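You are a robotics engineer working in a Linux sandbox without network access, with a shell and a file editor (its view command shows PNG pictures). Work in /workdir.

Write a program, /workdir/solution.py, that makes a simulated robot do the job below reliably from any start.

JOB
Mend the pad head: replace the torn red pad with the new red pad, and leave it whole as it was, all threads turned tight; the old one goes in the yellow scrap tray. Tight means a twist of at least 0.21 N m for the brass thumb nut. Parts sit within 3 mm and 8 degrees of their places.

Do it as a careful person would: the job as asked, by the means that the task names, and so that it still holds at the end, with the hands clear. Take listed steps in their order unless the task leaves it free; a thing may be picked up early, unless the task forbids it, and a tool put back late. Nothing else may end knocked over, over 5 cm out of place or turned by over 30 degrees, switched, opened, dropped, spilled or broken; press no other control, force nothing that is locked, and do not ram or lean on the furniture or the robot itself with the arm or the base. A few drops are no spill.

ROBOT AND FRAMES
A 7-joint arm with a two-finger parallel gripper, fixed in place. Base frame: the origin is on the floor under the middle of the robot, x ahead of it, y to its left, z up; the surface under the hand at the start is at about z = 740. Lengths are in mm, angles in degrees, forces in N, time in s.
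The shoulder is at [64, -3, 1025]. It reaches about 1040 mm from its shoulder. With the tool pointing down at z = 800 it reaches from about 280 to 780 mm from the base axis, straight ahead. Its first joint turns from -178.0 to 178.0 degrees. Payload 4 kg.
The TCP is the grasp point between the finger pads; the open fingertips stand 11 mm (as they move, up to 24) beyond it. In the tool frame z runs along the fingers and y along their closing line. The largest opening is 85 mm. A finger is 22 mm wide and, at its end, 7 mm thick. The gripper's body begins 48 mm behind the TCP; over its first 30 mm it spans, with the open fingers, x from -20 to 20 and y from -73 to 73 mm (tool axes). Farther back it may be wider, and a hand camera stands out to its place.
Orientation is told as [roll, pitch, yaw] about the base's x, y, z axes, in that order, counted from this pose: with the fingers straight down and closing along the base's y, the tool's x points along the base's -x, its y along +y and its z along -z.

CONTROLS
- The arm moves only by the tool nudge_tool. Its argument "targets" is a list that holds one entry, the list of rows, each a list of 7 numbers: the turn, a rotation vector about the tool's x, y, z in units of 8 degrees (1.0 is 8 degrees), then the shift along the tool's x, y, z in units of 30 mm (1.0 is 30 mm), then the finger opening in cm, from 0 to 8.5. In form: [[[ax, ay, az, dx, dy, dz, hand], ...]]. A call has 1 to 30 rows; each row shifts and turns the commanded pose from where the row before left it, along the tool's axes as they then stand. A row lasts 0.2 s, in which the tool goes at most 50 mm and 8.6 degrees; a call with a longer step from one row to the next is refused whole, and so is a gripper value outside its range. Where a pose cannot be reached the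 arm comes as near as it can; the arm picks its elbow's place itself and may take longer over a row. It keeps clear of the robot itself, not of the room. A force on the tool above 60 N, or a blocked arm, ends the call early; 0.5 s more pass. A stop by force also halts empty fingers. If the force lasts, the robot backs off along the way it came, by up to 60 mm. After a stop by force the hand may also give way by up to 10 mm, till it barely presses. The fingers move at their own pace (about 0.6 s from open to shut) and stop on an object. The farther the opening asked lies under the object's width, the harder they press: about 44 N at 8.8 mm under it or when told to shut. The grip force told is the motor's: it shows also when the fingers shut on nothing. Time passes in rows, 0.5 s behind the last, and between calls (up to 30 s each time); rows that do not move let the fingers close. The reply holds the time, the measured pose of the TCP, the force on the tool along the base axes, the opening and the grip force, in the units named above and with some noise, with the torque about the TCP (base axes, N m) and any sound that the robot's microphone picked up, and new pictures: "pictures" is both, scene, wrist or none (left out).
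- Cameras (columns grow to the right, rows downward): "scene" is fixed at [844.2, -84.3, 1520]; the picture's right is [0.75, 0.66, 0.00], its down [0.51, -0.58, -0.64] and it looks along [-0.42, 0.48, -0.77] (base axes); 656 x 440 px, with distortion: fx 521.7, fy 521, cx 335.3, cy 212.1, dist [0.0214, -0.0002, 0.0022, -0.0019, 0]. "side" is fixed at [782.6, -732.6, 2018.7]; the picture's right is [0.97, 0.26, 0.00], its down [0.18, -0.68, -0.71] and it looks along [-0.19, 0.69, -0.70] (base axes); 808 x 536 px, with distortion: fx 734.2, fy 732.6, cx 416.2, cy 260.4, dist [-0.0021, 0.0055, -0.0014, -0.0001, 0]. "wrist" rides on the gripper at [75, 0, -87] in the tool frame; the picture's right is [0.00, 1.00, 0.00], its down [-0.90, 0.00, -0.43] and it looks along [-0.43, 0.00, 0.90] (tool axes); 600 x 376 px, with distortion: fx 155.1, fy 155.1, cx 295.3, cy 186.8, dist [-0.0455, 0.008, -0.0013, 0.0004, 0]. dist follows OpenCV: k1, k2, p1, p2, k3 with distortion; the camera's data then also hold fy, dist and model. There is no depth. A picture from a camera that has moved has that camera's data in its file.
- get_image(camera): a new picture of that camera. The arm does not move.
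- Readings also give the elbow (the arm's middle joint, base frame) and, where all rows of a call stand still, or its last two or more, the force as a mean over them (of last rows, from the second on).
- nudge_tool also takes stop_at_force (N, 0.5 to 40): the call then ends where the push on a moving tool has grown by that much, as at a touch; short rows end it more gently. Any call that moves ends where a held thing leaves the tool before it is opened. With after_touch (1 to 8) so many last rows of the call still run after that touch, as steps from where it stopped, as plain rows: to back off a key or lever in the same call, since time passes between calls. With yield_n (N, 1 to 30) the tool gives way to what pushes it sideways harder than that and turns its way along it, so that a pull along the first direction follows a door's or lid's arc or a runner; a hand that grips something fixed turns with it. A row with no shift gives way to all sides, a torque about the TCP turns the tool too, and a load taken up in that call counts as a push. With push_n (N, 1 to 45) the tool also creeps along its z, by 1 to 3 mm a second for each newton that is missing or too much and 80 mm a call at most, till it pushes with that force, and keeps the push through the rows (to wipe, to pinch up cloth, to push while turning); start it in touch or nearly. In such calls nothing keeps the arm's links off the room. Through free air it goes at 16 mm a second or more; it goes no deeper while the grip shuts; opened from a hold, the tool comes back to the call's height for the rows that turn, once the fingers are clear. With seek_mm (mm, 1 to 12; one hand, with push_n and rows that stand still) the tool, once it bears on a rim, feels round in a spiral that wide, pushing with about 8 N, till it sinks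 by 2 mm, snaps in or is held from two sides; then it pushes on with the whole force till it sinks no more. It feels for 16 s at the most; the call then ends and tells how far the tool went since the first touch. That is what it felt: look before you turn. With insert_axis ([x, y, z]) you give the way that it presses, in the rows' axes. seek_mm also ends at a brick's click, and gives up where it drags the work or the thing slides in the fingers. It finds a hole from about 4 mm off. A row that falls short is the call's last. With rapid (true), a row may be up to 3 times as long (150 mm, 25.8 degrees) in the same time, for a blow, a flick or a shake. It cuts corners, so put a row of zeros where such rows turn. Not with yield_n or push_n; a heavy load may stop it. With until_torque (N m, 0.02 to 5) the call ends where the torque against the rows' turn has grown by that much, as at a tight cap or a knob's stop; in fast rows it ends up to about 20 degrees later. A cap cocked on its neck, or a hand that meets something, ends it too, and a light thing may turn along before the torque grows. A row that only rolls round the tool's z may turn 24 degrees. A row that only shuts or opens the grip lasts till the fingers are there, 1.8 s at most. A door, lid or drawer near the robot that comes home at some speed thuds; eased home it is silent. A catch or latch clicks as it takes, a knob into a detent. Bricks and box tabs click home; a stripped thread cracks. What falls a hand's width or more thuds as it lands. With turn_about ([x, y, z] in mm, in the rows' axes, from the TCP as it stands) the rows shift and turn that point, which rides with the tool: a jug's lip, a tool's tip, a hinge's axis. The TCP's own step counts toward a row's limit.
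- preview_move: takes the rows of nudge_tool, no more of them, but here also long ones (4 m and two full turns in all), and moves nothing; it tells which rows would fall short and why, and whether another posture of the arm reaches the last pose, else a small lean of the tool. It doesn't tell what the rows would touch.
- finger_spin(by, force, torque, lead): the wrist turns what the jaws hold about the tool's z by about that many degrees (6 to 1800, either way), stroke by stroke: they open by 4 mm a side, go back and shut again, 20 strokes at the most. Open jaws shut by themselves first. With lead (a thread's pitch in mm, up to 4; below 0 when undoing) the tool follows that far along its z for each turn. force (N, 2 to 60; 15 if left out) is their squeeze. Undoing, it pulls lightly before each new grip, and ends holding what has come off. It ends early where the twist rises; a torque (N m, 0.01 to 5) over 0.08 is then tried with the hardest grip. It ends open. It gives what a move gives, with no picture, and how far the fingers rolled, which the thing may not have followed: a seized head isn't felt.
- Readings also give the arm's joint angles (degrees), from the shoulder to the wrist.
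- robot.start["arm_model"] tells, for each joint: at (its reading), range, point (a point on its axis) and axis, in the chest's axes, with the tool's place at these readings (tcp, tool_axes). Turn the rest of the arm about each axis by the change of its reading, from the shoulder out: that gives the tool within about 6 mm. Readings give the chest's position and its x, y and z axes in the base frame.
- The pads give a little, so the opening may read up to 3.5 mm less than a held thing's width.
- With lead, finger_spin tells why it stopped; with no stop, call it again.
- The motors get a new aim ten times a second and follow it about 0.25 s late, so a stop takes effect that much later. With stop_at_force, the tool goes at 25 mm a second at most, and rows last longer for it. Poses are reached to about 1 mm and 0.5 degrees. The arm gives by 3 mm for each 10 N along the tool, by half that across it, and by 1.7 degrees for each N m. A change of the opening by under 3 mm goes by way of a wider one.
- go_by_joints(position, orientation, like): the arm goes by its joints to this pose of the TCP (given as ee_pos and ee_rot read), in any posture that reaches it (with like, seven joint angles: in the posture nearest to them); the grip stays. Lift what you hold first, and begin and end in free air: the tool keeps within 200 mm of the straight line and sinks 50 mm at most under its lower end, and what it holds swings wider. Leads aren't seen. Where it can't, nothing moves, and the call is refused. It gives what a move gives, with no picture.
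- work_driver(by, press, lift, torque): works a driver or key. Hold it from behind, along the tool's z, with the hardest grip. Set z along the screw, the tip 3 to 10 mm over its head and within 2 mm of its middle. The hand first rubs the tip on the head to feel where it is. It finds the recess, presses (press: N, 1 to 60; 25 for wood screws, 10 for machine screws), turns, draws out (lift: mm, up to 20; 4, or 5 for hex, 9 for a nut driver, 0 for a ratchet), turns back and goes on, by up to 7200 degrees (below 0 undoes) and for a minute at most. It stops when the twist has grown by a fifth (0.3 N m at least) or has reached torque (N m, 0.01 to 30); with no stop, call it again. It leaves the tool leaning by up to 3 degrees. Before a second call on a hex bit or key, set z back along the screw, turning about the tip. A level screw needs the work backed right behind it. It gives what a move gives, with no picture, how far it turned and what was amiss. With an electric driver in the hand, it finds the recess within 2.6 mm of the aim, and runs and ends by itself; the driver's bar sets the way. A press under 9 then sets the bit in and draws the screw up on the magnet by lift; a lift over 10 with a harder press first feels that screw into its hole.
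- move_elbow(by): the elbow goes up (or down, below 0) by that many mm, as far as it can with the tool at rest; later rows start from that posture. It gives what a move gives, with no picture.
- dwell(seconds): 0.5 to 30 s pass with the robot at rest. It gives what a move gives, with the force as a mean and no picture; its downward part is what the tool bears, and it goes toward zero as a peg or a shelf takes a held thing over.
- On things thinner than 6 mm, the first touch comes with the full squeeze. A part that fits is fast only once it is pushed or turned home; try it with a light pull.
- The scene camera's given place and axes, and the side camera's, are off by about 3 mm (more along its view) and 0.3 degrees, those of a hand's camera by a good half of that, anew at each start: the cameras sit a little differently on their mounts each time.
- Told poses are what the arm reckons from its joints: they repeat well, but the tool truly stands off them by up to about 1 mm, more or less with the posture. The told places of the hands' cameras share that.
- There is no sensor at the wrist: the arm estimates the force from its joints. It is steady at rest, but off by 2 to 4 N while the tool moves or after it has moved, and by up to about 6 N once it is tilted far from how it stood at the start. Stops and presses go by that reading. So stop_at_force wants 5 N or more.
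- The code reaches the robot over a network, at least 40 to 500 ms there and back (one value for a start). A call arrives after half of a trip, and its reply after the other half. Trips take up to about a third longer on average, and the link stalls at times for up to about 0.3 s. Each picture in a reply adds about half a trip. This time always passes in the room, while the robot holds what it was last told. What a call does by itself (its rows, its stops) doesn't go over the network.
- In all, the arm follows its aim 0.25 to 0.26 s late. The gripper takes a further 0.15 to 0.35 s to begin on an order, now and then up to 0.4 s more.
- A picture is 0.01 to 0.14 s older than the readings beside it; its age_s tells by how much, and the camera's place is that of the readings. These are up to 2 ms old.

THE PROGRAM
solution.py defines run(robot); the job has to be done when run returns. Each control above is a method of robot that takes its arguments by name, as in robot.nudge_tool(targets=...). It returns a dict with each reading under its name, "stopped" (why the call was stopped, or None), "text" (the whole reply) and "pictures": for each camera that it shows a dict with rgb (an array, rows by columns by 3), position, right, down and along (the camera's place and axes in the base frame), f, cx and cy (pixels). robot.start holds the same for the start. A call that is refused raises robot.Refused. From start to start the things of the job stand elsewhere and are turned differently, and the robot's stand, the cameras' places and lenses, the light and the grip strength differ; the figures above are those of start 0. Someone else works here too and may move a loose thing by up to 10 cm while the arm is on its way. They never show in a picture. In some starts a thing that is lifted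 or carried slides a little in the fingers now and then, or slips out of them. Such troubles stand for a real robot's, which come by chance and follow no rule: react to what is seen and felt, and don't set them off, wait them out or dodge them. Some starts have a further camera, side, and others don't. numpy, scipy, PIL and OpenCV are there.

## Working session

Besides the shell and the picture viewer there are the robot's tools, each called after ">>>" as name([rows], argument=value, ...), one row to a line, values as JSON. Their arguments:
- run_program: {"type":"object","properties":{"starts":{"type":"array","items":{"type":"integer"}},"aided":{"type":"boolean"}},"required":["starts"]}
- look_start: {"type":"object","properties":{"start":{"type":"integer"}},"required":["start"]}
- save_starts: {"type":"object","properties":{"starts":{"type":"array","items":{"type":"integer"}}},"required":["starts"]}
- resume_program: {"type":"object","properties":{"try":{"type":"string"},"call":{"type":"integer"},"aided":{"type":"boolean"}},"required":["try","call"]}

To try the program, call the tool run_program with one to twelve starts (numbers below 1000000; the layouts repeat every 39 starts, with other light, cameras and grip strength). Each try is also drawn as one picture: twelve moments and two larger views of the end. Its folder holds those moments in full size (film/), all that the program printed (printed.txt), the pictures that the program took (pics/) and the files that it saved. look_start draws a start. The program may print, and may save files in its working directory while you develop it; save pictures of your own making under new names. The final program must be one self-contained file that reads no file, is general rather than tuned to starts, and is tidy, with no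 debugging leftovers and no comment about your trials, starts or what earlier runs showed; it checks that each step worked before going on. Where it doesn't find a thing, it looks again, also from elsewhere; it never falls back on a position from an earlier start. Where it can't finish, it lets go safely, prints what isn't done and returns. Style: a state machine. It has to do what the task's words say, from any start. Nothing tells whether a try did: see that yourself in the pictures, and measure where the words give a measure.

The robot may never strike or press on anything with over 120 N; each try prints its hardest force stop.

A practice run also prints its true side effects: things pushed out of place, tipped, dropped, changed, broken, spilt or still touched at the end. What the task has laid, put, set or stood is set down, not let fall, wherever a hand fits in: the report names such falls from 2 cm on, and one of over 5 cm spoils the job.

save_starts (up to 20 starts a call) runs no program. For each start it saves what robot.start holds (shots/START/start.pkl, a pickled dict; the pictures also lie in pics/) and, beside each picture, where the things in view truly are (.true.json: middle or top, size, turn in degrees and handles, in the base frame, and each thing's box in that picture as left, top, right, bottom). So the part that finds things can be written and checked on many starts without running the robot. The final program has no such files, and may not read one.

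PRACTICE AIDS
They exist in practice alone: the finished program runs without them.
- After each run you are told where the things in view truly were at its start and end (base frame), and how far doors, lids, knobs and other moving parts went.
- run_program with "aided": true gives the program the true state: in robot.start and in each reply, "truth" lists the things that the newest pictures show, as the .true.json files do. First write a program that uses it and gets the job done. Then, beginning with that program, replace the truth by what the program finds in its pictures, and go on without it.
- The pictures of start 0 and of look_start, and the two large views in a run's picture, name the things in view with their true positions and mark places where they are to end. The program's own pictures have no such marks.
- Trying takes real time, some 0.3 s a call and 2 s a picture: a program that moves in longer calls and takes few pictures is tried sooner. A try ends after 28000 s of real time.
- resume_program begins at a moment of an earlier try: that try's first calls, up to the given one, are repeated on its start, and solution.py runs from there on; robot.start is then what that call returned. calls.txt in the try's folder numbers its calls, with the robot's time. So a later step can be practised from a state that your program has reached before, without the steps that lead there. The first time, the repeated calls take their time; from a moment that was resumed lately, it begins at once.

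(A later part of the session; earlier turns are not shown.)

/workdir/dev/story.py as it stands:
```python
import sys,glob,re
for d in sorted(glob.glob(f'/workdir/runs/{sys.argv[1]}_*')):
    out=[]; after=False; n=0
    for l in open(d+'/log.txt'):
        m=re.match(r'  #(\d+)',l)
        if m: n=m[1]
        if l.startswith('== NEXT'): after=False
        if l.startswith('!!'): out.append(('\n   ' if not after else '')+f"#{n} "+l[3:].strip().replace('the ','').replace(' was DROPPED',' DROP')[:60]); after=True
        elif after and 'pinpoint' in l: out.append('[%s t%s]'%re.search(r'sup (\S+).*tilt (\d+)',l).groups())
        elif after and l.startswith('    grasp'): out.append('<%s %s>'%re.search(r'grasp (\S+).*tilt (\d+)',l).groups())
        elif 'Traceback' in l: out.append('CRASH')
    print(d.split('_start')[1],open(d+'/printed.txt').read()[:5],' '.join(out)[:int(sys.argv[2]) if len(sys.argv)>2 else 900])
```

>>> run_program(starts=[3,5,8,9,10,14,20,22,26,31,33,36], aided=true)

```text
start 3: the program ran to its end; ended at 647 s after 247 calls; force stops 0; side effects: none; picture: runs/012_start3/film.png
truly, at the start (base frame, mm): blue printing pad middle [468.0, 465.0, 783.0], turned -45.0 degrees; new red pad middle [324.0, 672.0, 761.0], turned 96.0 degrees; white printing pad middle [536.0, 398.0, 783.0], turned -45.0 degrees; clamp plate middle [502.0, 432.0, 777.0], turned -45.0 degrees; dust cover middle [502.0, 432.0, 796.0], turned -45.0 degrees; brass thumb nut middle [428.0, 506.0, 788.0], turned -45.0 degrees; brass thumb nut middle [576.0, 357.0, 788.0], turned -45.0 degrees; torn red pad middle [502.0, 432.0, 783.0], turned -45.0 degrees; yellow scrap tray top [674.0, 226.0, 744.0], turned -51.0 degrees; scrap tray middle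 [674.0, 226.0, 760.0], turned -51.0 degrees; pad head middle [502.0, 432.0, 771.0], turned -45.0 degrees; leaflet middle [696.0, 620.0, 873.0], turned -36.0 degrees
truly, at the end (base frame, mm): blue printing pad middle [468.0, 466.0, 783.0], turned -45.0 degrees; new red pad middle [324.0, 672.0, 761.0], turned 96.0 degrees; white printing pad middle [536.0, 398.0, 783.0], turned -45.0 degrees; clamp plate middle [502.0, 432.0, 777.0], turned -45.0 degrees; dust cover middle [233.0, 502.0, 756.0], turned -45.0 degrees; brass thumb nut middle [353.0, 314.0, 755.0], turned 43.0 degrees; brass thumb nut middle [576.0, 358.0, 788.0], turned -45.0 degrees; torn red pad middle [502.0, 432.0, 783.0], turned -45.0 degrees; yellow scrap tray top [674.0, 226.0, 744.0], turned -51.0 degrees; pad head middle [502.0, 432.0, 771.0], turned -45.0 degrees; scrap tray middle [674.0, 226.0, 760.0], turned -51.0 degrees; leaflet middle [696.0, 620.0, 873.0], turned -36.0 degrees
Stopped, because the hand finds no room to take the thumb nut. Not done: thumb nut not taken off; thumb nut not taken off; clamp plate not taken off; torn pad not put in the tray; new pad not fitted; clamp plate not fitted; thumb nut not fitted; thumb nut not fitted; dust cover not fitted
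PARK#78 PICK#106 PARK#135 PICK#147 PICK#173 PICK#183 PICK#193 PICK#204 PICK#214 PICK#225 PICK#235 PICK#245

start 5: the program ran to its end; ended at 1187 s after 526 calls; force stops 0; side effects: none; picture: runs/012_start5/film.png
truly, at the start (base frame, mm): blue printing pad middle [433.0, 359.0, 783.0], turned -45.0 degrees; new red pad middle [283.0, 378.0, 761.0], turned 98.0 degrees; white printing pad middle [501.0, 292.0, 783.0], turned -45.0 degrees; clamp plate middle [467.0, 325.0, 777.0], turned -45.0 degrees; dust cover middle [467.0, 325.0, 796.0], turned -45.0 degrees; brass thumb nut middle [392.0, 400.0, 788.0], turned -45.0 degrees; brass thumb nut middle [541.0, 251.0, 788.0], turned -45.0 degrees; torn red pad middle [467.0, 325.0, 783.0], turned -45.0 degrees; yellow scrap tray top [658.0, 80.0, 744.0], turned -35.0 degrees; pad head middle [467.0, 325.0, 771.0], turned -45.0 degrees
truly, at the end (base frame, mm): blue printing pad middle [433.0, 359.0, 783.0], turned -45.0 degrees; new red pad middle [467.0, 325.0, 783.0], turned 45.0 degrees; white printing pad middle [501.0, 291.0, 783.0], turned -45.0 degrees; clamp plate middle [467.0, 325.0, 777.0], turned -45.0 degrees; dust cover middle [467.0, 325.0, 796.0], turned -45.0 degrees; brass thumb nut middle [392.0, 399.0, 788.0], turned -28.0 degrees; brass thumb nut middle [541.0, 251.0, 788.0], turned 37.0 degrees; torn red pad middle [662.0, 81.0, 765.0], turned -45.0 degrees; yellow scrap tray top [658.0, 80.0, 744.0], turned -35.0 degrees; pad head middle [467.0, 325.0, 771.0], turned -45.0 degrees; leaflet middle [592.0, 485.0, 873.0], turned -36.0 degrees; scrap tray middle [658.0, 80.0, 760.0], turned -35.0 degrees
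Done: the new pad is in, both nuts are tight, the cover is on, the torn pad is in the tray.
PARK#118 FIT#224 FIT#286 FIT#483

start 8: the program ran to its end; ended at 1533 s after 546 calls; force stops 0; side effects: none; picture: runs/012_start8/film.png
truly, at the start (base frame, mm): blue printing pad middle [539.0, 465.0, 783.0], turned -45.0 degrees; new red pad middle [454.0, 402.0, 761.0], turned 100.0 degrees; white printing pad middle [607.0, 398.0, 783.0], turned -45.0 degrees; clamp plate middle [573.0, 432.0, 777.0], turned -45.0 degrees; dust cover middle [573.0, 432.0, 796.0], turned -45.0 degrees; brass thumb nut middle [498.0, 506.0, 788.0], turned -45.0 degrees; brass thumb nut middle [647.0, 357.0, 788.0], turned -45.0 degrees; torn red pad middle [573.0, 432.0, 783.0], turned -45.0 degrees; yellow scrap tray top [777.0, 228.0, 744.0], turned -59.0 degrees; pad head middle [573.0, 432.0, 771.0], turned -45.0 degrees
truly, at the end (base frame, mm): blue printing pad middle [538.0, 465.0, 783.0], turned -45.0 degrees; new red pad middle [572.0, 431.0, 783.0], turned 135.0 degrees; white printing pad middle [606.0, 398.0, 783.0], turned -45.0 degrees; clamp plate middle [568.0, 397.0, 781.0], turned -45.0 degrees; dust cover middle [340.0, 480.0, 756.0], turned -45.0 degrees; brass thumb nut middle [403.0, 347.0, 748.0], turned 146.0 degrees; brass thumb nut middle [685.0, 106.0, 748.0], turned 43.0 degrees; torn red pad middle [780.0, 225.0, 765.0], turned -14.0 degrees; yellow scrap tray top [777.0, 228.0, 744.0], turned -59.0 degrees; scrap tray middle [777.0, 228.0, 760.0], turned -59.0 degrees; pad head middle [572.0, 431.0, 771.0], turned -45.0 degrees; leaflet middle [753.0, 595.0, 873.0], turned -63.0 degrees
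Stopped, because the arm stopped short: out of reach. Not done: clamp plate not fitted; thumb nut not fitted; thumb nut not fitted; dust cover not fitted
PARK#80 PARK#166 FIT#284 LOCATE#338 LOCATE#395 LOCATE#444 LOCATE#498 LOCATE#545 RETREAT#546

start 9: the program ran to its end; ended at 1474 s after 611 calls; force stops 1, the hardest at 73 N; side effects: none; picture: runs/012_start9/film.png
truly, at the start (base frame, mm): blue printing pad middle [539.0, 465.0, 783.0], turned -45.0 degrees; new red pad middle [682.0, 455.0, 761.0], turned -125.0 degrees; white printing pad middle [607.0, 398.0, 783.0], turned -45.0 degrees; clamp plate middle [573.0, 432.0, 777.0], turned -45.0 degrees; dust cover middle [573.0, 432.0, 796.0], turned -45.0 degrees; brass thumb nut middle [498.0, 506.0, 788.0], turned -45.0 degrees; brass thumb nut middle [647.0, 357.0, 788.0], turned -45.0 degrees; torn red pad middle [573.0, 432.0, 783.0], turned -45.0 degrees; yellow scrap tray top [748.0, 251.0, 744.0], turned -67.0 degrees
truly, at the end (base frame, mm): blue printing pad middle [538.0, 465.0, 783.0], turned -45.0 degrees; new red pad middle [572.0, 431.0, 783.0], turned -45.0 degrees; white printing pad middle [606.0, 397.0, 783.0], turned -45.0 degrees; clamp plate middle [572.0, 432.0, 777.0], turned -45.0 degrees; dust cover middle [630.0, 163.0, 756.0], turned -45.0 degrees; brass thumb nut middle [368.0, 468.0, 748.0], turned 17.0 degrees; brass thumb nut middle [790.0, 361.0, 755.0], turned -156.0 degrees; torn red pad middle [746.0, 247.0, 765.0], turned -25.0 degrees; yellow scrap tray top [748.0, 250.0, 744.0], turned -67.0 degrees; pad head middle [572.0, 431.0, 771.0], turned -45.0 degrees; scrap tray middle [748.0, 250.0, 760.0], turned -67.0 degrees
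Stopped, because the hand finds no room to take the thumb nut. Not done: thumb nut not fitted; thumb nut not fitted; dust cover not fitted
PARK#40 PARK#75 PARK#85 PARK#95 PICK#109 PARK#229 FIT#360 FIT#414 FIT#487 PICK#505 PICK#516 PICK#526 PICK#537 PICK#547 PICK#557 PICK#568 PICK#578 PICK#589 PICK#599 PICK#609

start 10: the program ran to its end; ended at 1609 s after 592 calls; force stops 0; side effects: none; picture: runs/012_start10/film.png
truly, at the start (base frame, mm): blue printing pad middle [539.0, 395.0, 783.0], turned -45.0 degrees; new red pad middle [430.0, 594.0, 761.0], turned -21.0 degrees; white printing pad middle [607.0, 327.0, 783.0], turned -45.0 degrees; clamp plate middle [573.0, 361.0, 777.0], turned -45.0 degrees; dust cover middle [573.0, 361.0, 796.0], turned -45.0 degrees; brass thumb nut middle [498.0, 435.0, 788.0], turned -45.0 degrees; brass thumb nut middle [647.0, 287.0, 788.0], turned -45.0 degrees; torn red pad middle [573.0, 361.0, 783.0], turned -45.0 degrees; yellow scrap tray top [704.0, 91.0, 744.0], turned -26.0 degrees; scrap tray middle [704.0, 91.0, 760.0], turned -26.0 degrees
truly, at the end (base frame, mm): blue printing pad middle [538.0, 395.0, 783.0], turned -45.0 degrees; new red pad middle [430.0, 594.0, 761.0], turned -21.0 degrees; white printing pad middle [606.0, 327.0, 783.0], turned -45.0 degrees; clamp plate middle [495.0, 284.0, 746.0], turned -45.0 degrees; dust cover middle [318.0, 432.0, 756.0], turned 135.0 degrees; brass thumb nut middle [304.0, 615.0, 748.0], turned 33.0 degrees; brass thumb nut middle [714.0, 233.0, 748.0], turned 47.0 degrees; torn red pad middle [552.0, 361.0, 784.0], turned 96.0 degrees; yellow scrap tray top [704.0, 91.0, 744.0], turned -26.0 degrees; pad head middle [572.0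, 361.0, 771.0], turned -45.0 degrees; scrap tray middle [704.0, 91.0, 760.0], turned -26.0 degrees; leaflet middle [725.0, 511.0, 873.0], turned -47.0 degrees
Stopped, because the torn pad isn't seen. Not done: torn pad not put in the tray; new pad not fitted; clamp plate not fitted; thumb nut not fitted; thumb nut not fitted; dust cover not fitted
PARK#42 PARK#102 LOCATE#144 LIFT#200 SCRAP#308 LOCATE#362 LOCATE#420 LOCATE#474 LOCATE#528 LOCATE#590

start 14: the program ran to its end; ended at 1242 s after 474 calls; force stops 0; side effects: none; picture: runs/012_start14/film.png
truly, at the start (base frame, mm): blue printing pad middle [327.0, 536.0, 783.0], turned -45.0 degrees; new red pad middle [354.0, 670.0, 761.0], turned -91.0 degrees; white printing pad middle [395.0, 468.0, 783.0], turned -45.0 degrees; clamp plate middle [361.0, 502.0, 777.0], turned -45.0 degrees; dust cover middle [361.0, 502.0, 796.0], turned -45.0 degrees; brass thumb nut middle [286.0, 576.0, 788.0], turned -45.0 degrees; brass thumb nut middle [435.0, 428.0, 788.0], turned -45.0 degrees; torn red pad middle [361.0, 502.0, 783.0], turned -45.0 degrees; yellow scrap tray top [622.0, 362.0, 744.0], turned -60.0 degrees; pad head middle [361.0, 502.0, 771.0], turned -45.0 degrees
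truly, at the end (base frame, mm): blue printing pad middle [327.0, 536.0, 783.0], turned -45.0 degrees; new red pad middle [361.0, 502.0, 783.0], turned -45.0 degrees; white printing pad middle [395.0, 468.0, 783.0], turned -45.0 degrees; clamp plate middle [360.0, 502.0, 777.0], turned -45.0 degrees; dust cover middle [361.0, 502.0, 796.0], turned -45.0 degrees; brass thumb nut middle [286.0, 576.0, 788.0], turned -35.0 degrees; brass thumb nut middle [435.0, 427.0, 788.0], turned 10.0 degrees; torn red pad middle [604.0, 366.0, 765.0], turned -45.0 degrees; yellow scrap tray top [622.0, 362.0, 744.0], turned -60.0 degrees; pad head middle [361.0, 502.0, 771.0], turned -45.0 degrees; scrap tray middle [622.0, 362.0, 760.0], turned -60.0 degrees
Done: the new pad is in, both nuts are tight, the cover is on, the torn pad is in the tray.
PARK#120 SCRAP#196 PARK#226

start 20: the program ran to its end; ended at 1329 s after 586 calls; force stops 0; side effects: none; picture: runs/012_start20/film.png
truly, at the start (base frame, mm): blue printing pad middle [468.0, 536.0, 783.0], turned -45.0 degrees; new red pad middle [403.0, 693.0, 761.0], turned -100.0 degrees; white printing pad middle [536.0, 468.0, 783.0], turned -45.0 degrees; clamp plate middle [502.0, 502.0, 777.0], turned -45.0 degrees; dust cover middle [502.0, 502.0, 796.0], turned -45.0 degrees; brass thumb nut middle [428.0, 576.0, 788.0], turned -45.0 degrees; brass thumb nut middle [576.0, 428.0, 788.0], turned -45.0 degrees; torn red pad middle [502.0, 502.0, 783.0], turned -45.0 degrees; yellow scrap tray top [695.0, 267.0, 744.0], turned -56.0 degrees; pad head middle [502.0, 502.0, 771.0], turned -45.0 degrees; scrap tray middle [695.0, 267.0, 760.0], turned -56.0 degrees
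truly, at the end (base frame, mm): blue printing pad middle [468.0, 536.0, 783.0], turned -45.0 degrees; new red pad middle [502.0, 503.0, 783.0], turned -45.0 degrees; white printing pad middle [536.0, 469.0, 783.0], turned -45.0 degrees; clamp plate middle [502.0, 502.0, 777.0], turned -45.0 degrees; dust cover middle [502.0, 502.0, 796.0], turned -45.0 degrees; brass thumb nut middle [427.0, 577.0, 788.0], turned -29.0 degrees; brass thumb nut middle [576.0, 428.0, 788.0], turned -161.0 degrees; torn red pad middle [694.0, 267.0, 765.0], turned -50.0 degrees; yellow scrap tray top [695.0, 267.0, 744.0], turned -56.0 degrees; pad head middle [502.0, 502.0, 771.0], turned -45.0 degrees; scrap tray middle [695.0, 267.0, 760.0], turned -56.0 degrees
Done: the new pad is in, both nuts are tight, the cover is on, the torn pad is in the tray.
PARK#77 PARK#157 FIT#383 FIT#492

start 22: the program ran to its end; ended at 1944 s after 688 calls; force stops 0; side effects: none; picture: runs/012_start22/film.png
truly, at the start (base frame, mm): blue printing pad middle [503.0, 430.0, 783.0], turned -45.0 degrees; new red pad middle [434.0, 656.0, 761.0], turned -159.0 degrees; white printing pad middle [571.0, 362.0, 783.0], turned -45.0 degrees; clamp plate middle [537.0, 396.0, 777.0], turned -45.0 degrees; dust cover middle [537.0, 396.0, 796.0], turned -45.0 degrees; brass thumb nut middle [463.0, 470.0, 788.0], turned -45.0 degrees; brass thumb nut middle [612.0, 322.0, 788.0], turned -45.0 degrees; torn red pad middle [537.0, 396.0, 783.0], turned -45.0 degrees; yellow scrap tray top [789.0, 221.0, 744.0], turned -22.0 degrees; pad head middle [537.0, 396.0, 771.0], turned -45.0 degrees
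truly, at the end (base frame, mm): blue printing pad middle [504.0, 430.0, 783.0], turned -45.0 degrees; new red pad middle [369.0, 601.0, 757.0], turned -82.0 degrees; white printing pad middle [571.0, 362.0, 783.0], turned -45.0 degrees; clamp plate middle [460.0, 319.0, 746.0], turned -45.0 degrees; dust cover middle [616.0, 148.0, 756.0], turned -45.0 degrees; brass thumb nut middle [537.0, 523.0, 748.0], turned 22.0 degrees; brass thumb nut middle [665.0, 255.0, 748.0], turned 59.0 degrees; torn red pad middle [787.0, 218.0, 765.0], turned 135.0 degrees; yellow scrap tray top [789.0, 221.0, 744.0], turned -22.0 degrees; pad head middle [537.0, 396.0, 771.0], turned -45.0 degrees; scrap tray middle [789.0, 221.0, 760.0], turned -22.0 degrees
Stopped, because the new pad isn't seen. Not done: new pad not fitted; clamp plate not fitted; thumb nut not fitted; thumb nut not fitted; dust cover not fitted
PARK#40 PARK#100 PARK#170 PARK#210 SCRAP#260 LIFT#287 FIT#363 LOCATE#417 LOCATE#471 LOCATE#522 LOCATE#576 LOCATE#631 LOCATE#686

start 26: the program ran to its end; ended at 1494 s after 674 calls; force stops 0; side effects: none; picture: runs/012_start26/film.png
truly, at the start (base frame, mm): blue printing pad middle [433.0, 572.0, 783.0], turned -45.0 degrees; new red pad middle [249.0, 675.0, 761.0], turned -90.0 degrees; white printing pad middle [500.0, 504.0, 783.0], turned -45.0 degrees; clamp plate middle [466.0, 538.0, 777.0], turned -45.0 degrees; dust cover middle [466.0, 538.0, 796.0], turned -45.0 degrees; brass thumb nut middle [392.0, 612.0, 788.0], turned -45.0 degrees; brass thumb nut middle [541.0, 463.0, 788.0], turned -45.0 degrees; torn red pad middle [466.0, 538.0, 783.0], turned -45.0 degrees; yellow scrap tray top [711.0, 447.0, 744.0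], turned -36.0 degrees
truly, at the end (base frame, mm): blue printing pad middle [432.0, 572.0, 783.0], turned -45.0 degrees; new red pad middle [466.0, 538.0, 783.0], turned -135.0 degrees; white printing pad middle [500.0, 504.0, 783.0], turned -45.0 degrees; clamp plate middle [466.0, 538.0, 777.0], turned -45.0 degrees; dust cover middle [466.0, 538.0, 796.0], turned -45.0 degrees; brass thumb nut middle [392.0, 612.0, 788.0], turned -26.0 degrees; brass thumb nut middle [540.0, 463.0, 788.0], turned -49.0 degrees; torn red pad middle [713.0, 443.0, 765.0], turned 152.0 degrees; yellow scrap tray top [711.0, 447.0, 744.0], turned -36.0 degrees; pad head middle [466.0, 538.0, 771.0], turned -45.0 degrees; leaflet middle [516.0, 796.0, 873.0], turned -27.0 degrees; scrap tray middle [711.0, 447.0, 760.0], turned -36.0 degrees
Done: the new pad is in, both nuts are tight, the cover is on, the torn pad is in the tray.
SCRAP#166 PICK#204 FIT#291 PARK#377 FIT#607

start 31: the program ran to its end; ended at 1376 s after 529 calls; force stops 0; side effects: none; picture: runs/012_start31/film.png
truly, at the start (base frame, mm): blue printing pad middle [503.0, 501.0, 783.0], turned -45.0 degrees; new red pad middle [327.0, 761.0, 761.0], turned -171.0 degrees; white printing pad middle [571.0, 433.0, 783.0], turned -45.0 degrees; clamp plate middle [537.0, 467.0, 777.0], turned -45.0 degrees; dust cover middle [537.0, 467.0, 796.0], turned -45.0 degrees; brass thumb nut middle [463.0, 541.0, 788.0], turned -45.0 degrees; brass thumb nut middle [612.0, 392.0, 788.0], turned -45.0 degrees; torn red pad middle [537.0, 467.0, 783.0], turned -45.0 degrees; yellow scrap tray top [669.0, 272.0, 744.0], turned -55.0 degrees
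truly, at the end (base frame, mm): blue printing pad middle [504.0, 501.0, 783.0], turned -45.0 degrees; new red pad middle [538.0, 467.0, 783.0], turned 45.0 degrees; white printing pad middle [572.0, 433.0, 783.0], turned -45.0 degrees; clamp plate middle [529.0, 458.0, 793.0], turned -45.0 degrees; dust cover middle [277.0, 543.0, 756.0], turned -45.0 degrees; brass thumb nut middle [207.0, 658.0, 748.0], turned 17.0 degrees; brass thumb nut middle [538.0, 241.0, 748.0], turned 22.0 degrees; torn red pad middle [666.0, 274.0, 765.0], turned -45.0 degrees; yellow scrap tray top [669.0, 272.0, 744.0], turned -55.0 degrees; scrap tray middle [669.0, 272.0, 760.0], turned -55.0 degrees; pad head middle [538.0, 467.0, 771.0], turned -45.0 degrees; leaflet middle [711.0, 665.0, 873.0], turned -30.0 degrees
Stopped, because the arm stopped short: out of reach. Not done: clamp plate not fitted; thumb nut not fitted; thumb nut not fitted; dust cover not fitted
PARK#116 FIT#277 LOCATE#331 LOCATE#381 LOCATE#435 LOCATE#489 LOCATE#528 RETREAT#529

start 33: the program ran to its end; ended at 1553 s after 584 calls; force stops 0; side effects: none; picture: runs/012_start33/film.png
truly, at the start (base frame, mm): blue printing pad middle [433.0, 572.0, 783.0], turned -45.0 degrees; new red pad middle [334.0, 730.0, 761.0], turned 172.0 degrees; white printing pad middle [500.0, 504.0, 783.0], turned -45.0 degrees; clamp plate middle [466.0, 538.0, 777.0], turned -45.0 degrees; dust cover middle [466.0, 538.0, 796.0], turned -45.0 degrees; brass thumb nut middle [392.0, 612.0, 788.0], turned -45.0 degrees; brass thumb nut middle [541.0, 463.0, 788.0], turned -45.0 degrees; torn red pad middle [466.0, 538.0, 783.0], turned -45.0 degrees; yellow scrap tray top [547.0, 294.0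, 744.0], turned -53.0 degrees; scrap tray middle [547.0, 294.0, 760.0], turned -53.0 degrees; pad head middle [466.0, 538.0, 771.0], turned -45.0 degrees
truly, at the end (base frame, mm): blue printing pad middle [433.0, 571.0, 783.0], turned -45.0 degrees; new red pad middle [467.0, 537.0, 783.0], turned -135.0 degrees; white printing pad middle [501.0, 504.0, 783.0], turned -45.0 degrees; clamp plate middle [467.0, 538.0, 777.0], turned -45.0 degrees; dust cover middle [467.0, 538.0, 796.0], turned -45.0 degrees; brass thumb nut middle [392.0, 611.0, 788.0], turned 88.0 degrees; brass thumb nut middle [541.0, 463.0, 788.0], turned 43.0 degrees; torn red pad middle [546.0, 306.0, 765.0], turned -45.0 degrees; yellow scrap tray top [547.0, 294.0, 744.0], turned -53.0 degrees; pad head middle [467.0, 537.0, 771.0], turned -45.0 degrees; scrap tray middle [547.0, 294.0, 760.0], turned -53.0 degrees; leaflet middle [705.0, 659.0, 873.0], turned -26.0 degrees
Done: the new pad is in, both nuts are tight, the cover is on, the torn pad is in the tray.
PARK#78 SCRAP#191 PICK#211 FIT#293 FIT#332 FIT#408 FIT#542

start 36: the program ran to its end; ended at 474 s after 202 calls; force stops 0; side effects: none; picture: runs/012_start36/film.png
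truly, at the start (base frame, mm): blue printing pad middle [433.0, 359.0, 783.0], turned -45.0 degrees; new red pad middle [219.0, 339.0, 761.0], turned 111.0 degrees; white printing pad middle [501.0, 292.0, 783.0], turned -45.0 degrees; clamp plate middle [467.0, 325.0, 777.0], turned -45.0 degrees; dust cover middle [467.0, 325.0, 796.0], turned -45.0 degrees; brass thumb nut middle [392.0, 400.0, 788.0], turned -45.0 degrees; brass thumb nut middle [541.0, 251.0, 788.0], turned -45.0 degrees; torn red pad middle [467.0, 325.0, 783.0], turned -45.0 degrees; yellow scrap tray top [652.0, 105.0, 744.0], turned -75.0 degrees; pad head middle [467.0, 325.0, 771.0], turned -45.0 degrees; leaflet middle [554.0, 555.0, 873.0], turned -30.0 degrees; scrap tray middle [652.0, 105.0, 760.0], turned -75.0 degrees
truly, at the end (base frame, mm): blue printing pad middle [433.0, 359.0, 783.0], turned -45.0 degrees; new red pad middle [219.0, 339.0, 761.0], turned 111.0 degrees; white printing pad middle [500.0, 291.0, 783.0], turned -45.0 degrees; clamp plate middle [466.0, 325.0, 777.0], turned -45.0 degrees; dust cover middle [572.0, 321.0, 756.0], turned -45.0 degrees; brass thumb nut middle [392.0, 400.0, 788.0], turned -45.0 degrees; brass thumb nut middle [541.0, 251.0, 788.0], turned -45.0 degrees; torn red pad middle [466.0, 325.0, 783.0], turned -45.0 degrees; yellow scrap tray top [652.0, 105.0, 744.0], turned -75.0 degrees; pad head middle [466.0, 325.0, 771.0], turned -45.0 degrees; scrap tray middle [652.0, 105.0, 760.0], turned -75.0 degrees; leaflet middle [554.0, 555.0, 873.0], turned -30.0 degrees
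Stopped, because the fingers met something at the dust cover. Not done: dust cover not taken off; thumb nut not taken off; thumb nut not taken off; clamp plate not taken off; torn pad not put in the tray; new pad not fitted; clamp plate not fitted; thumb nut not fitted; thumb nut not fitted; dust cover not fitted
PARK#40 PICK#56 PICK#71 PICK#85 PICK#100 PICK#114 PICK#128 PICK#143 PICK#157 PICK#172 PICK#186 PICK#200
```

```bash
cd /workdir; python3 dev/story.py 012 620
```

```text
10 Stopp 
   #42 PARK: dust cover DROP [1.45 t180] [1.50 t180] <w56 130> <w56 130> #102 PARK: dust cover didn't come to rest as expected [0.68 t90] [0.61 t104] [0.61 t90] #144 LOCATE: arm stopped short: out of reach [0.81 t90] <w56 50> 
   #200 LIFT: thumb nut slipped out of fingers [1.35 t0] 
   #308 SCRAP: torn pad DROP [0.43 t97] [0.66 t97] [0.03 t133] [0.67 t98] [0.07 t0] #362 LOCATE: torn pad isn't seen [0.31 t97] [0.68 t99] [0.76 t98] [0.66 t97] [0.66 t101] #420 LOCATE: arm stopped short: out of reach [0.28 t15] [0.70 t96] [-0.05 t99] [0.74 t97] [0.05 t0] #474 LOCATE: torn pad isn't seen [0.48 t97] [0.64 t97] [0.05 
14 Done: 
   #120 PARK: thumb nut DROP [1.34 t1] [1.23 t2] 
   #196 SCRAP: torn pad DROP [1.20 t1] 
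   #226 PARK: new pad DROP [1.20 t1] [1.24 t1] <w42 0> <w42 0>
20 Done: 
   #77 PARK: thumb nut DROP [1.40 t0] <w30 0> 
   #157 PARK: clamp plate DROP [1.03 t40] [0.83 t39] <w19 20> 
   #383 FIT: thumb nut DROP [1.41 t0] [1.41 t0] <w30 0> <w30 0> 
   #492 FIT: dust cover DROP [0.53 t8] [0.62 t84] [0.68 t4] [1.19 t3] <w56 0> <w56 0>
22 Stopp 
   #40 PARK: dust cover DROP [1.51 t0] <w56 0> 
   #100 PARK: thumb nut DROP [1.50 t0] [1.47 t0] <w30 10> 
   #170 PARK: thumb nut DROP [1.43 t0] <w30 0> 
   #210 PARK: clamp plate DROP [1.33 t0] <w56 0> 
   #260 SCRAP: torn pad DROP [1.36 t0] [1.32 t0] <w42 10> #287 LIFT: torn pad slipped out of fingers [1.35 t0] <w42 10> 
   #363 FIT: new pad slipped out of fingers [0.55 t102] [0.58 t95] [0.49 t5] [0.57 t104] [0.20 t81] #417 LOCATE: new pad isn't seen [0.64 t106] [0.58 t106] [0.37 t99] [0.69 t109] #471 LOCATE: arm stopped short: out of reach [0.56 t104] [0.58 t95] [-0.00 t13] [0.64 t95] #522 LOCATE: arm stoppe
26 Done: 
   #166 SCRAP: torn pad DROP [0.65 t102] [0.83 t106] <w42 70> <w42 0> #204 PICK: torn pad isn't where it was [1.37 t0] <w42 0> 
   #291 FIT: clamp plate DROP [1.36 t0] [1.38 t0] <w19 0> <w56 0> 
   #377 PARK: thumb nut DROP [1.42 t0] [1.36 t0] <w30 0> <w30 0> <w30 0> <w30 0> <w30 0> 
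   #607 FIT: dust cover DROP [1.49 t0] <w56 0> <w56 0>
3 Stopp 
   #78 PARK: thumb nut DROP [1.27 t178] <w30 150> #106 PICK: hand finds no room to take thumb nut [1.28 t178] <w30 130> #135 PARK: thumb nut didn't come to rest as expected [0.81 t32] <w30 10> #147 PICK: thumb nut isn't where it was [0.79 t38] [1.00 t15] #173 PICK: hand finds no room to take thumb nut [0.98 t18] #183 PICK: hand finds no room to take thumb nut [0.95 t18] #193 PICK: hand finds no room to take thumb nut [0.91 t17] #204 PICK: hand finds no room to take thumb nut [0.95 t16] #214 PICK: hand finds no room to take thumb nut [0.99 t22] #225 PICK: hand finds no room to take thumb nut [0.94 t9] #235 PICK: 
31 Stopp 
   #116 PARK: thumb nut DROP [1.44 t0] [1.40 t0] <w30 0> 
   #277 FIT: clamp plate DROP [0.18 t6] [0.20 t10] [0.22 t0] [0.18 t3] [0.19 t8] #331 LOCATE: clamp plate isn't seen [0.24 t0] [0.23 t20] [0.23 t18] [0.23 t24] #381 LOCATE: arm stopped short: out of reach [0.17 t7] [0.23 t20] [0.18 t9] [0.18 t7] [0.18 t12] #435 LOCATE: clamp plate isn't seen [0.25 t10] [0.27 t0] [0.28 t0] [0.20 t13] [0.18 t0] #489 LOCATE: clamp plate isn't seen [0.18 t8] [0.19 t9] [0.18 t5] #528 LOCATE: arm stopped short: out of reach #529 RETREAT: arm stopped short: out of reach
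33 Done: 
   #78 PARK: thumb nut DROP [1.30 t19] [1.20 t18] <w30 0> 
   #191 SCRAP: torn pad DROP [1.24 t1] 
   #211 PICK: new pad isn't where it was [1.45 t0] [1.38 t0] <w42 30> <w42 0> 
   #293 FIT: clamp plate DROP [1.08 t0] <w56 0> <w56 0> #332 FIT: clamp plate slipped out of fingers [0.93 t33] <w19 10> <w56 0> 
   #408 FIT: thumb nut DROP [1.42 t0] <w30 0> 
   #542 FIT: dust cover DROP [1.50 t0] <w56 0>
36 Stopp 
   #40 PARK: dust cover DROP [1.09 t170] <w56 130> #56 PICK: fingers didn't close on dust cover [1.27 t0] <w56 10> #71 PICK: fingers met something at dust cover [1.25 t0] <w56 10> #85 PICK: fingers met something at dust cover [1.28 t0] <w56 10> #100 PICK: fingers met something at dust cover [1.41 t0] <w56 10> #114 PICK: fingers met something at dust cover [1.39 t0] <w56 10> #128 PICK: fingers met something at dust cover [1.22 t0] <w56 10> #143 PICK: fingers met something at dust cover [1.29 t0] <w56 10> #157 PICK: fingers met something at dust cover [1.29 t0] <w56 10> #172 PICK: fingers met something at dust cov
5 Done: 
   #118 PARK: thumb nut DROP [1.37 t1] [1.29 t0] 
   #224 FIT: new pad DROP [1.41 t0] [1.41 t0] <w42 0> 
   #286 FIT: clamp plate DROP [1.29 t16] [1.36 t17] <w19 0> <w56 0> 
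   #483 FIT: dust cover DROP [1.51 t0] <w56 0>
8 Stopp 
   #80 PARK: thumb nut DROP [1.45 t0] [1.39 t0] <w30 0> 
   #166 PARK: clamp plate DROP [0.88 t1] [0.85 t0] <w56 0> 
   #284 FIT: clamp plate DROP [0.19 t24] [0.18 t6] [0.19 t2] [0.20 t2] [0.19 t4] #338 LOCATE: clamp plate isn't seen [0.21 t20] [0.22 t10] [0.21 t9] [0.23 t4] [0.23 t9] #395 LOCATE: clamp plate isn't seen [0.20 t31] [0.17 t8] [0.16 t24] [0.17 t3] #444 LOCATE: arm stopped short: out of reach [0.22 t26] [0.24 t7] [0.21 t11] [0.19 t20] [0.18 t17] #498 LOCATE: clamp plate isn't seen [0.22 t28] [0.20 t2] [0.20 t3] [0.18 t0] #545 LOCATE: arm stopped short: out of reach #546 RETREAT: arm stopped short: o
9 Stopp 
   #40 PARK: dust cover DROP [1.46 t180] [1.51 t180] <w56 130> #75 PARK: nothing bears dust cover #85 PARK: nothing bears dust cover #95 PARK: nothing bears dust cover <w56 40> #109 PICK: arm stopped short: stopped in row 2: force on tool pas [1.23 t0] <w56 0> 
   #229 PARK: clamp plate DROP [0.85 t0] [0.87 t0] <w56 0> 
   #360 FIT: new pad DROP [1.42 t0] <w42 0> 
   #414 FIT: clamp plate DROP [0.88 t0] <w56 0> <w56 0> 
   #487 FIT: thumb nut DROP [0.97 t11] [0.99 t19] #505 PICK: hand finds no room to take thumb nut [0.95 t17] #516 PICK: hand finds no room to take thumb nut [0.93 t20] #526 PICK: hand finds no ro
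```

```bash
cd /workdir; for s in 8 22 10; do grep -B3 -m1 'LOCATE: the arm stopped short' runs/012_start$s/log.txt | cut -c1-400; done;  grep -B2 'RETREAT: the arm stopped short' runs/012_start8/log.txt | cut -c1-400; grep -h -o 'j3 [-0-9.]*' runs/011*/log.txt | sort -k2 -n | sed -n '1p;$p'; grep -h -o ' e[0-9]\{3,4\} ' runs/011*/log.txt | tr -d e | sort -n | sed -n '1p;$p';  grep -h -o ' e[0-9]\{3,4\} ' runs/012*/log.txt | tr -d e | sort -n | sed -n '1p;$p'
```

```text
    quality PLATE 0.18 [571.55 414.08 740.3  131.91   0.     0.  ]
    quality PLATE 0.51 [1205.8   473.72  858.26  -46.4    -2.8   -34.25]
  #444 nudge25  t1224.4 p[696.1, 281.2, 957.0] r[-0.4, 0.2, 149.7] F[-1.0, 1.2, -1.0] Tz-0.13 w85.0 g0.1 j3 -47.3 j7 -56.4 e1172 out of reach, approached as far as the arm can: row 16 (row 16: joint 4 at its end (1 is at the shoulder); short by 4.0 mm and 1.0 degrees)
!! LOCATE: the arm stopped short: out of reach
  #469 nudge1 {'pictures': 'wrist'} t1244.0 p[37.2, 419.3, 970.7] r[0.0, 0.1, 75.2] F[-0.34, 0.23, 0.6] Tz-0.13 w85.1 g0.1 j3 -84.1 j7 117.7 e1321 
  #470 nudge30  t1251.0 p[-10.2, 331.2, 927.9] r[-0.1, 0.0, -43.5] F[2.1, -0.2, 1.8] Tz-0.04 w85.1 g0.2 j3 -55.6 j7 10.8 e1417 
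  #471 nudge30  t1257.8 p[-52.2, 253.9, 888.4] r[-0.1, 0.0, -148.8] F[1.1, 1.0, 0.6] Tz-0.13 w85.1 g0.0 j3 -53.3 j7 -106.1 e1427 out of reach, approached as far as the arm can: row 25 (row 25: the arm would meet the robot's body; short by 7.0 mm and 7.0 degrees)
!! LOCATE: the arm stopped short: out of reach
  #142 nudge30  t306.5 p[406.6, 94.3, 952.1] r[-0.5, -0.2, -115.5] F[-0.2, 1.5, -0.5] Tz0.09 w85.2 g0.0 j3 -17.7 j7 44.2 e1432 
  #143 nudge30  t313.1 p[388.7, 90.6, 952.5] r[0.0, 0.2, 36.3] F[0.3, 0.8, -0.3] Tz0.09 w85.2 g0.0 j3 15.2 j7 -154.9 e1437 
  #144 nudge30  t315.7 p[191.2, 44.6, 941.8] r[-0.1, 0.2, 52.1] F[-0.2, 0.4, 0.3] Tz0.05 w85.2 g0.0 j3 11.9 j7 -154.8 e1426 out of reach, approached as far as the arm can: row 10 (row 10: the arm would meet the robot's body; short by 9.0 mm and 2.0 degrees)
!! LOCATE: the arm stopped short: out of reach
== RETREAT clamp plate call 545 t 1531.8 cpu 367
  #546 nudge5 {'stop_at_force': 16} t1533.3 p[693.0, 276.7, 972.5] r[0.5, 0.0, -102.4] F[-1.2, 0.9, -0.7] Tz-0.22 w85.0 g0.1 j3 -55.7 j7 53.0 e1173 out of reach, approached as far as the arm can: row 4 (row 4: joint 4 at its end (1 is at the shoulder); short by 5.0 mm and 0.0 degrees)
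!! RETREAT: the arm stopped short: out of reach
j3 -76.9
j3 91.7
 1109 
 1436 
 1093 
 1443 
```

```bash
cd /workdir; awk '/#60 /,/#76 /' runs/012_start9/log.txt | grep -v -E 'T (blue|white|new|torn|clamp|brass|yellow|pad|scrap|leaf)|quality|get_image' | sed 's/ Tz.* w/ w/; s/ j3.* e1[0-9]*//' | cut -c1-150;  awk '/#105 /,/#110 /' runs/012_start9/log.txt | grep -v -E 'T (blue|white|new|torn|clamp|brass|yellow|pad|scrap|leaf)|quality|get_image' | sed 's/ Tz.* w/ w/; s/ j3.* e1[0-9]*//' | cut -c1-250
```

```text
  #60 nudge2  t140.5 p[528.5, 261.9, 818.0] r[0.0, 50.1, -44.4] F[1.4, -0.5, 2.2] w74.5 g0.0 
  #61 nudge15 {'stop_at_force': 8.0} t144.2 p[491.6, 298.0, 774.0] r[0.0, 50.1, -44.4] F[1.9, 0.9, 3.5] w74.5 g0.1 
  #62 nudge1  t145.2 p[491.9, 297.9, 774.2] r[0.0, 50.1, -44.4] F[1.55, 0.82, 3.29] w74.5 g0.1 
  #63 nudge2  t146.3 p[491.4, 299.4, 773.3] r[0.0, 50.1, -44.4] F[1.8, 0.4, 3.1] w74.5 g0.0 
  #64 nudge2  t148.7 p[491.4, 299.4, 773.5] r[0.0, 50.1, -44.4] F[1.81, 0.37, 3.05] w56.0 g19.1 
      T dust cover [484.0, 307.0, 756.0] yaw -44.0 tilt 180 z [740.0, 772.0]
== LIFT dust cover call 64 t 148.7 cpu 17
  #65 nudge6 {'stop_at_force': 16} t150.6 p[490.8, 299.9, 791.1] r[0.0, 50.0, -44.4] F[1.4, 0.4, 0.8] w56.0 g20.0 
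      T dust cover [484.0, 307.0, 774.0] yaw -45.0 tilt 180 z [758.0, 790.0]
== PARK dust cover call 65 t 150.6 cpu 17
  #66 nudge1 {'pictures': 'wrist'} t151.6 p[490.8, 299.9, 790.7] r[0.0, 50.1, -44.4] F[1.0, 0.52, 0.88] w56.0 g19.4 
      T dust cover [484.0, 307.0, 773.0] yaw -44.0 tilt 180 z [757.0, 789.0]
    fit COVER n1 sup 0.99 step [-3.5  -0.51  8.04  0.53 -1.49  0.11] -> [ 480.77  310.02  781.56  -44.54    1.49 -179.47]
    SLID dust cover [-3.5  -0.51  8.04  0.53 -1.49  0.11]
  #67 nudge30  t158.9 p[614.7, 179.1, 880.3] r[0.1, -41.3, 134.5] F[0.4, -0.3, 1.2] w56.0 g19.6 
      T dust cover [603.0, 191.0, 871.0] yaw -37.0 tilt 89 z [795.0, 946.0]
  #68 nudge2  t160.0 p[614.5, 178.6, 878.1] r[0.1, -41.4, 134.6] F[0.5, -0.5, 0.7] w56.0 g19.7 
      T dust cover [602.0, 191.0, 868.0] yaw -39.0 tilt 89 z [793.0, 944.0]
  #69 nudge1 {'pictures': 'wrist'} t161.0 p[614.5, 178.6, 878.2] r[0.1, -41.4, 134.6] F[0.45, -0.57, 0.79] w56.0 g19.4 
      T dust cover [602.0, 191.0, 869.0] yaw -39.0 tilt 89 z [793.0, 944.0]
    fit COVER n1 sup 0.06 step [-0.96  0.42  3.34 -1.16 -3.08  0.28] -> [ 605.57  187.85  863.23  125.39  -86.89 -171.34]
    fit COVER n1 sup 0.00 step [  7.82  -0.06 -11.83   0.17 -26.31  -1.31] -> [616.02 176.84 872.02 137.71 -63.68 177.71]
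    fit COVER n1 sup 0.48 step [ -7.67   0.22 -16.15  -1.06   8.1    1.58] -> [622.38 174.45 816.53 -57.1  -69.6    8.88]
    SLID dust cover [-47.65   2.94 -18.03  -3.35  20.06  -3.97]
  #70 nudge1 {'pictures': 'wrist'} t162.4 p[614.5, 178.6, 878.2] r[0.1, -41.4, 134.6] F[0.35, -0.5, 0.67] w56.0 g19.4 
  #73 nudge4  t165.1 p[586.9, 206.4, 893.3] r[4.9, -21.3, 135.4] F[0.0, -0.8, -0.3] w56.0 g19.2 
      T dust cover [577.0, 214.0, 878.0] yaw 124.0 tilt 109 z [800.0, 957.0]
  #74 nudge4 {'stop_at_force': 8.0} t166.6 p[587.2, 206.5, 876.0] r[4.9, -21.4, 135.4] F[-0.1, -0.5, 1.1] w56.0 g19.0 
      T dust cover [577.0, 214.0, 861.0] yaw 124.0 tilt 109 z [783.0, 939.0]
  #75 nudge14 {'stop_at_force': 6} t170.2 p[586.7, 206.2, 856.8] r[4.9, -21.3, 135.4] F[1.1, -1.5, 1.7] w56.0 g18.6 
      T dust cover [576.0, 214.0, 842.0] yaw 124.0 tilt 109 z [764.0, 920.0]
!! PARK: nothing bears the dust cover
== RECOVER dust cover call 75 t 170.2 cpu 18
  #76 nudge1 {'stop_at_force': 16} t171.2 p[586.7, 206.2, 857.2] r[4.9, -21.3, 135.4] F[1.12, -1.62, 1.53] w56.0 g19.3 
  #105 nudge14 {'stop_at_force': 6} t213.7 p[586.3, 206.2, 826.0] r[0.0, -38.6, 135.2] F[0.1, -0.1, 3.6] was asked; the commanded pose now lies on the row's line, as far along as the tool got
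      T dust cover [574.0, 218.0, 815.0] yaw 131.0 tilt 91 z [740.0, 891.0]
  #106 nudge2  t215.3 p[586.3, 206.2, 826.0] r[0.0, -38.6, 135.2] F[0.2, -0.03, 3.51] w70.0 g0.1 
      T dust cover [576.0, 216.0, 815.0] yaw 135.0 tilt 90 z [740.0, 890.0]
  #107 nudge10  t218.0 p[632.3, 161.0, 906.8] r[0.1, -38.6, 135.2] F[0.9, -0.7, 1.3] w70.0 g0.2 
== PICK dust cover call 107 t 218.0 cpu 20
    grasp w56 (12, 20) tilt 40 [  8.87  -0.    34.24 180.   -40.     0.  ] open 74
  #108 nudge18  t223.2 p[548.1, 247.6, 882.6] r[-1.1, 49.9, 134.3] F[-11.8, 1.6, 35.3] w78.0 g2.5 
      T dust cover [563.0, 236.0, 817.0] yaw 126.0 tilt 108 z [739.0, 894.0]
  #109 nudge2  t224.3 p[551.2, 249.0, 884.6] r[-1.1, 49.4, 134.6] F[-3.2, -1.0, 4.9] w77.2 g2.6 stops so far: 1, the hardest at 73 N | stopped in row 2: the force on the tool passed its limit at 73 N (the readings are from after the stop); the comman
      T dust cover [566.0, 237.0, 817.0] yaw 126.0 tilt 108 z [740.0, 895.0]
!! PICK: the arm stopped short: stopped in row 2: the force on the tool passed its limit at 73 N (the readings are from after the stop); the commanded pose is now the measured one
== RECOVER dust cover call 109 t 224.3 cpu 20
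  #110 nudge2  t226.1 p[550.9, 252.0, 894.8] r[-1.0, 49.3, 135.0] F[-3.88, 1.52, 14.13] w83.2 g0.1 stops so far: 1, the hardest at 73 N
```

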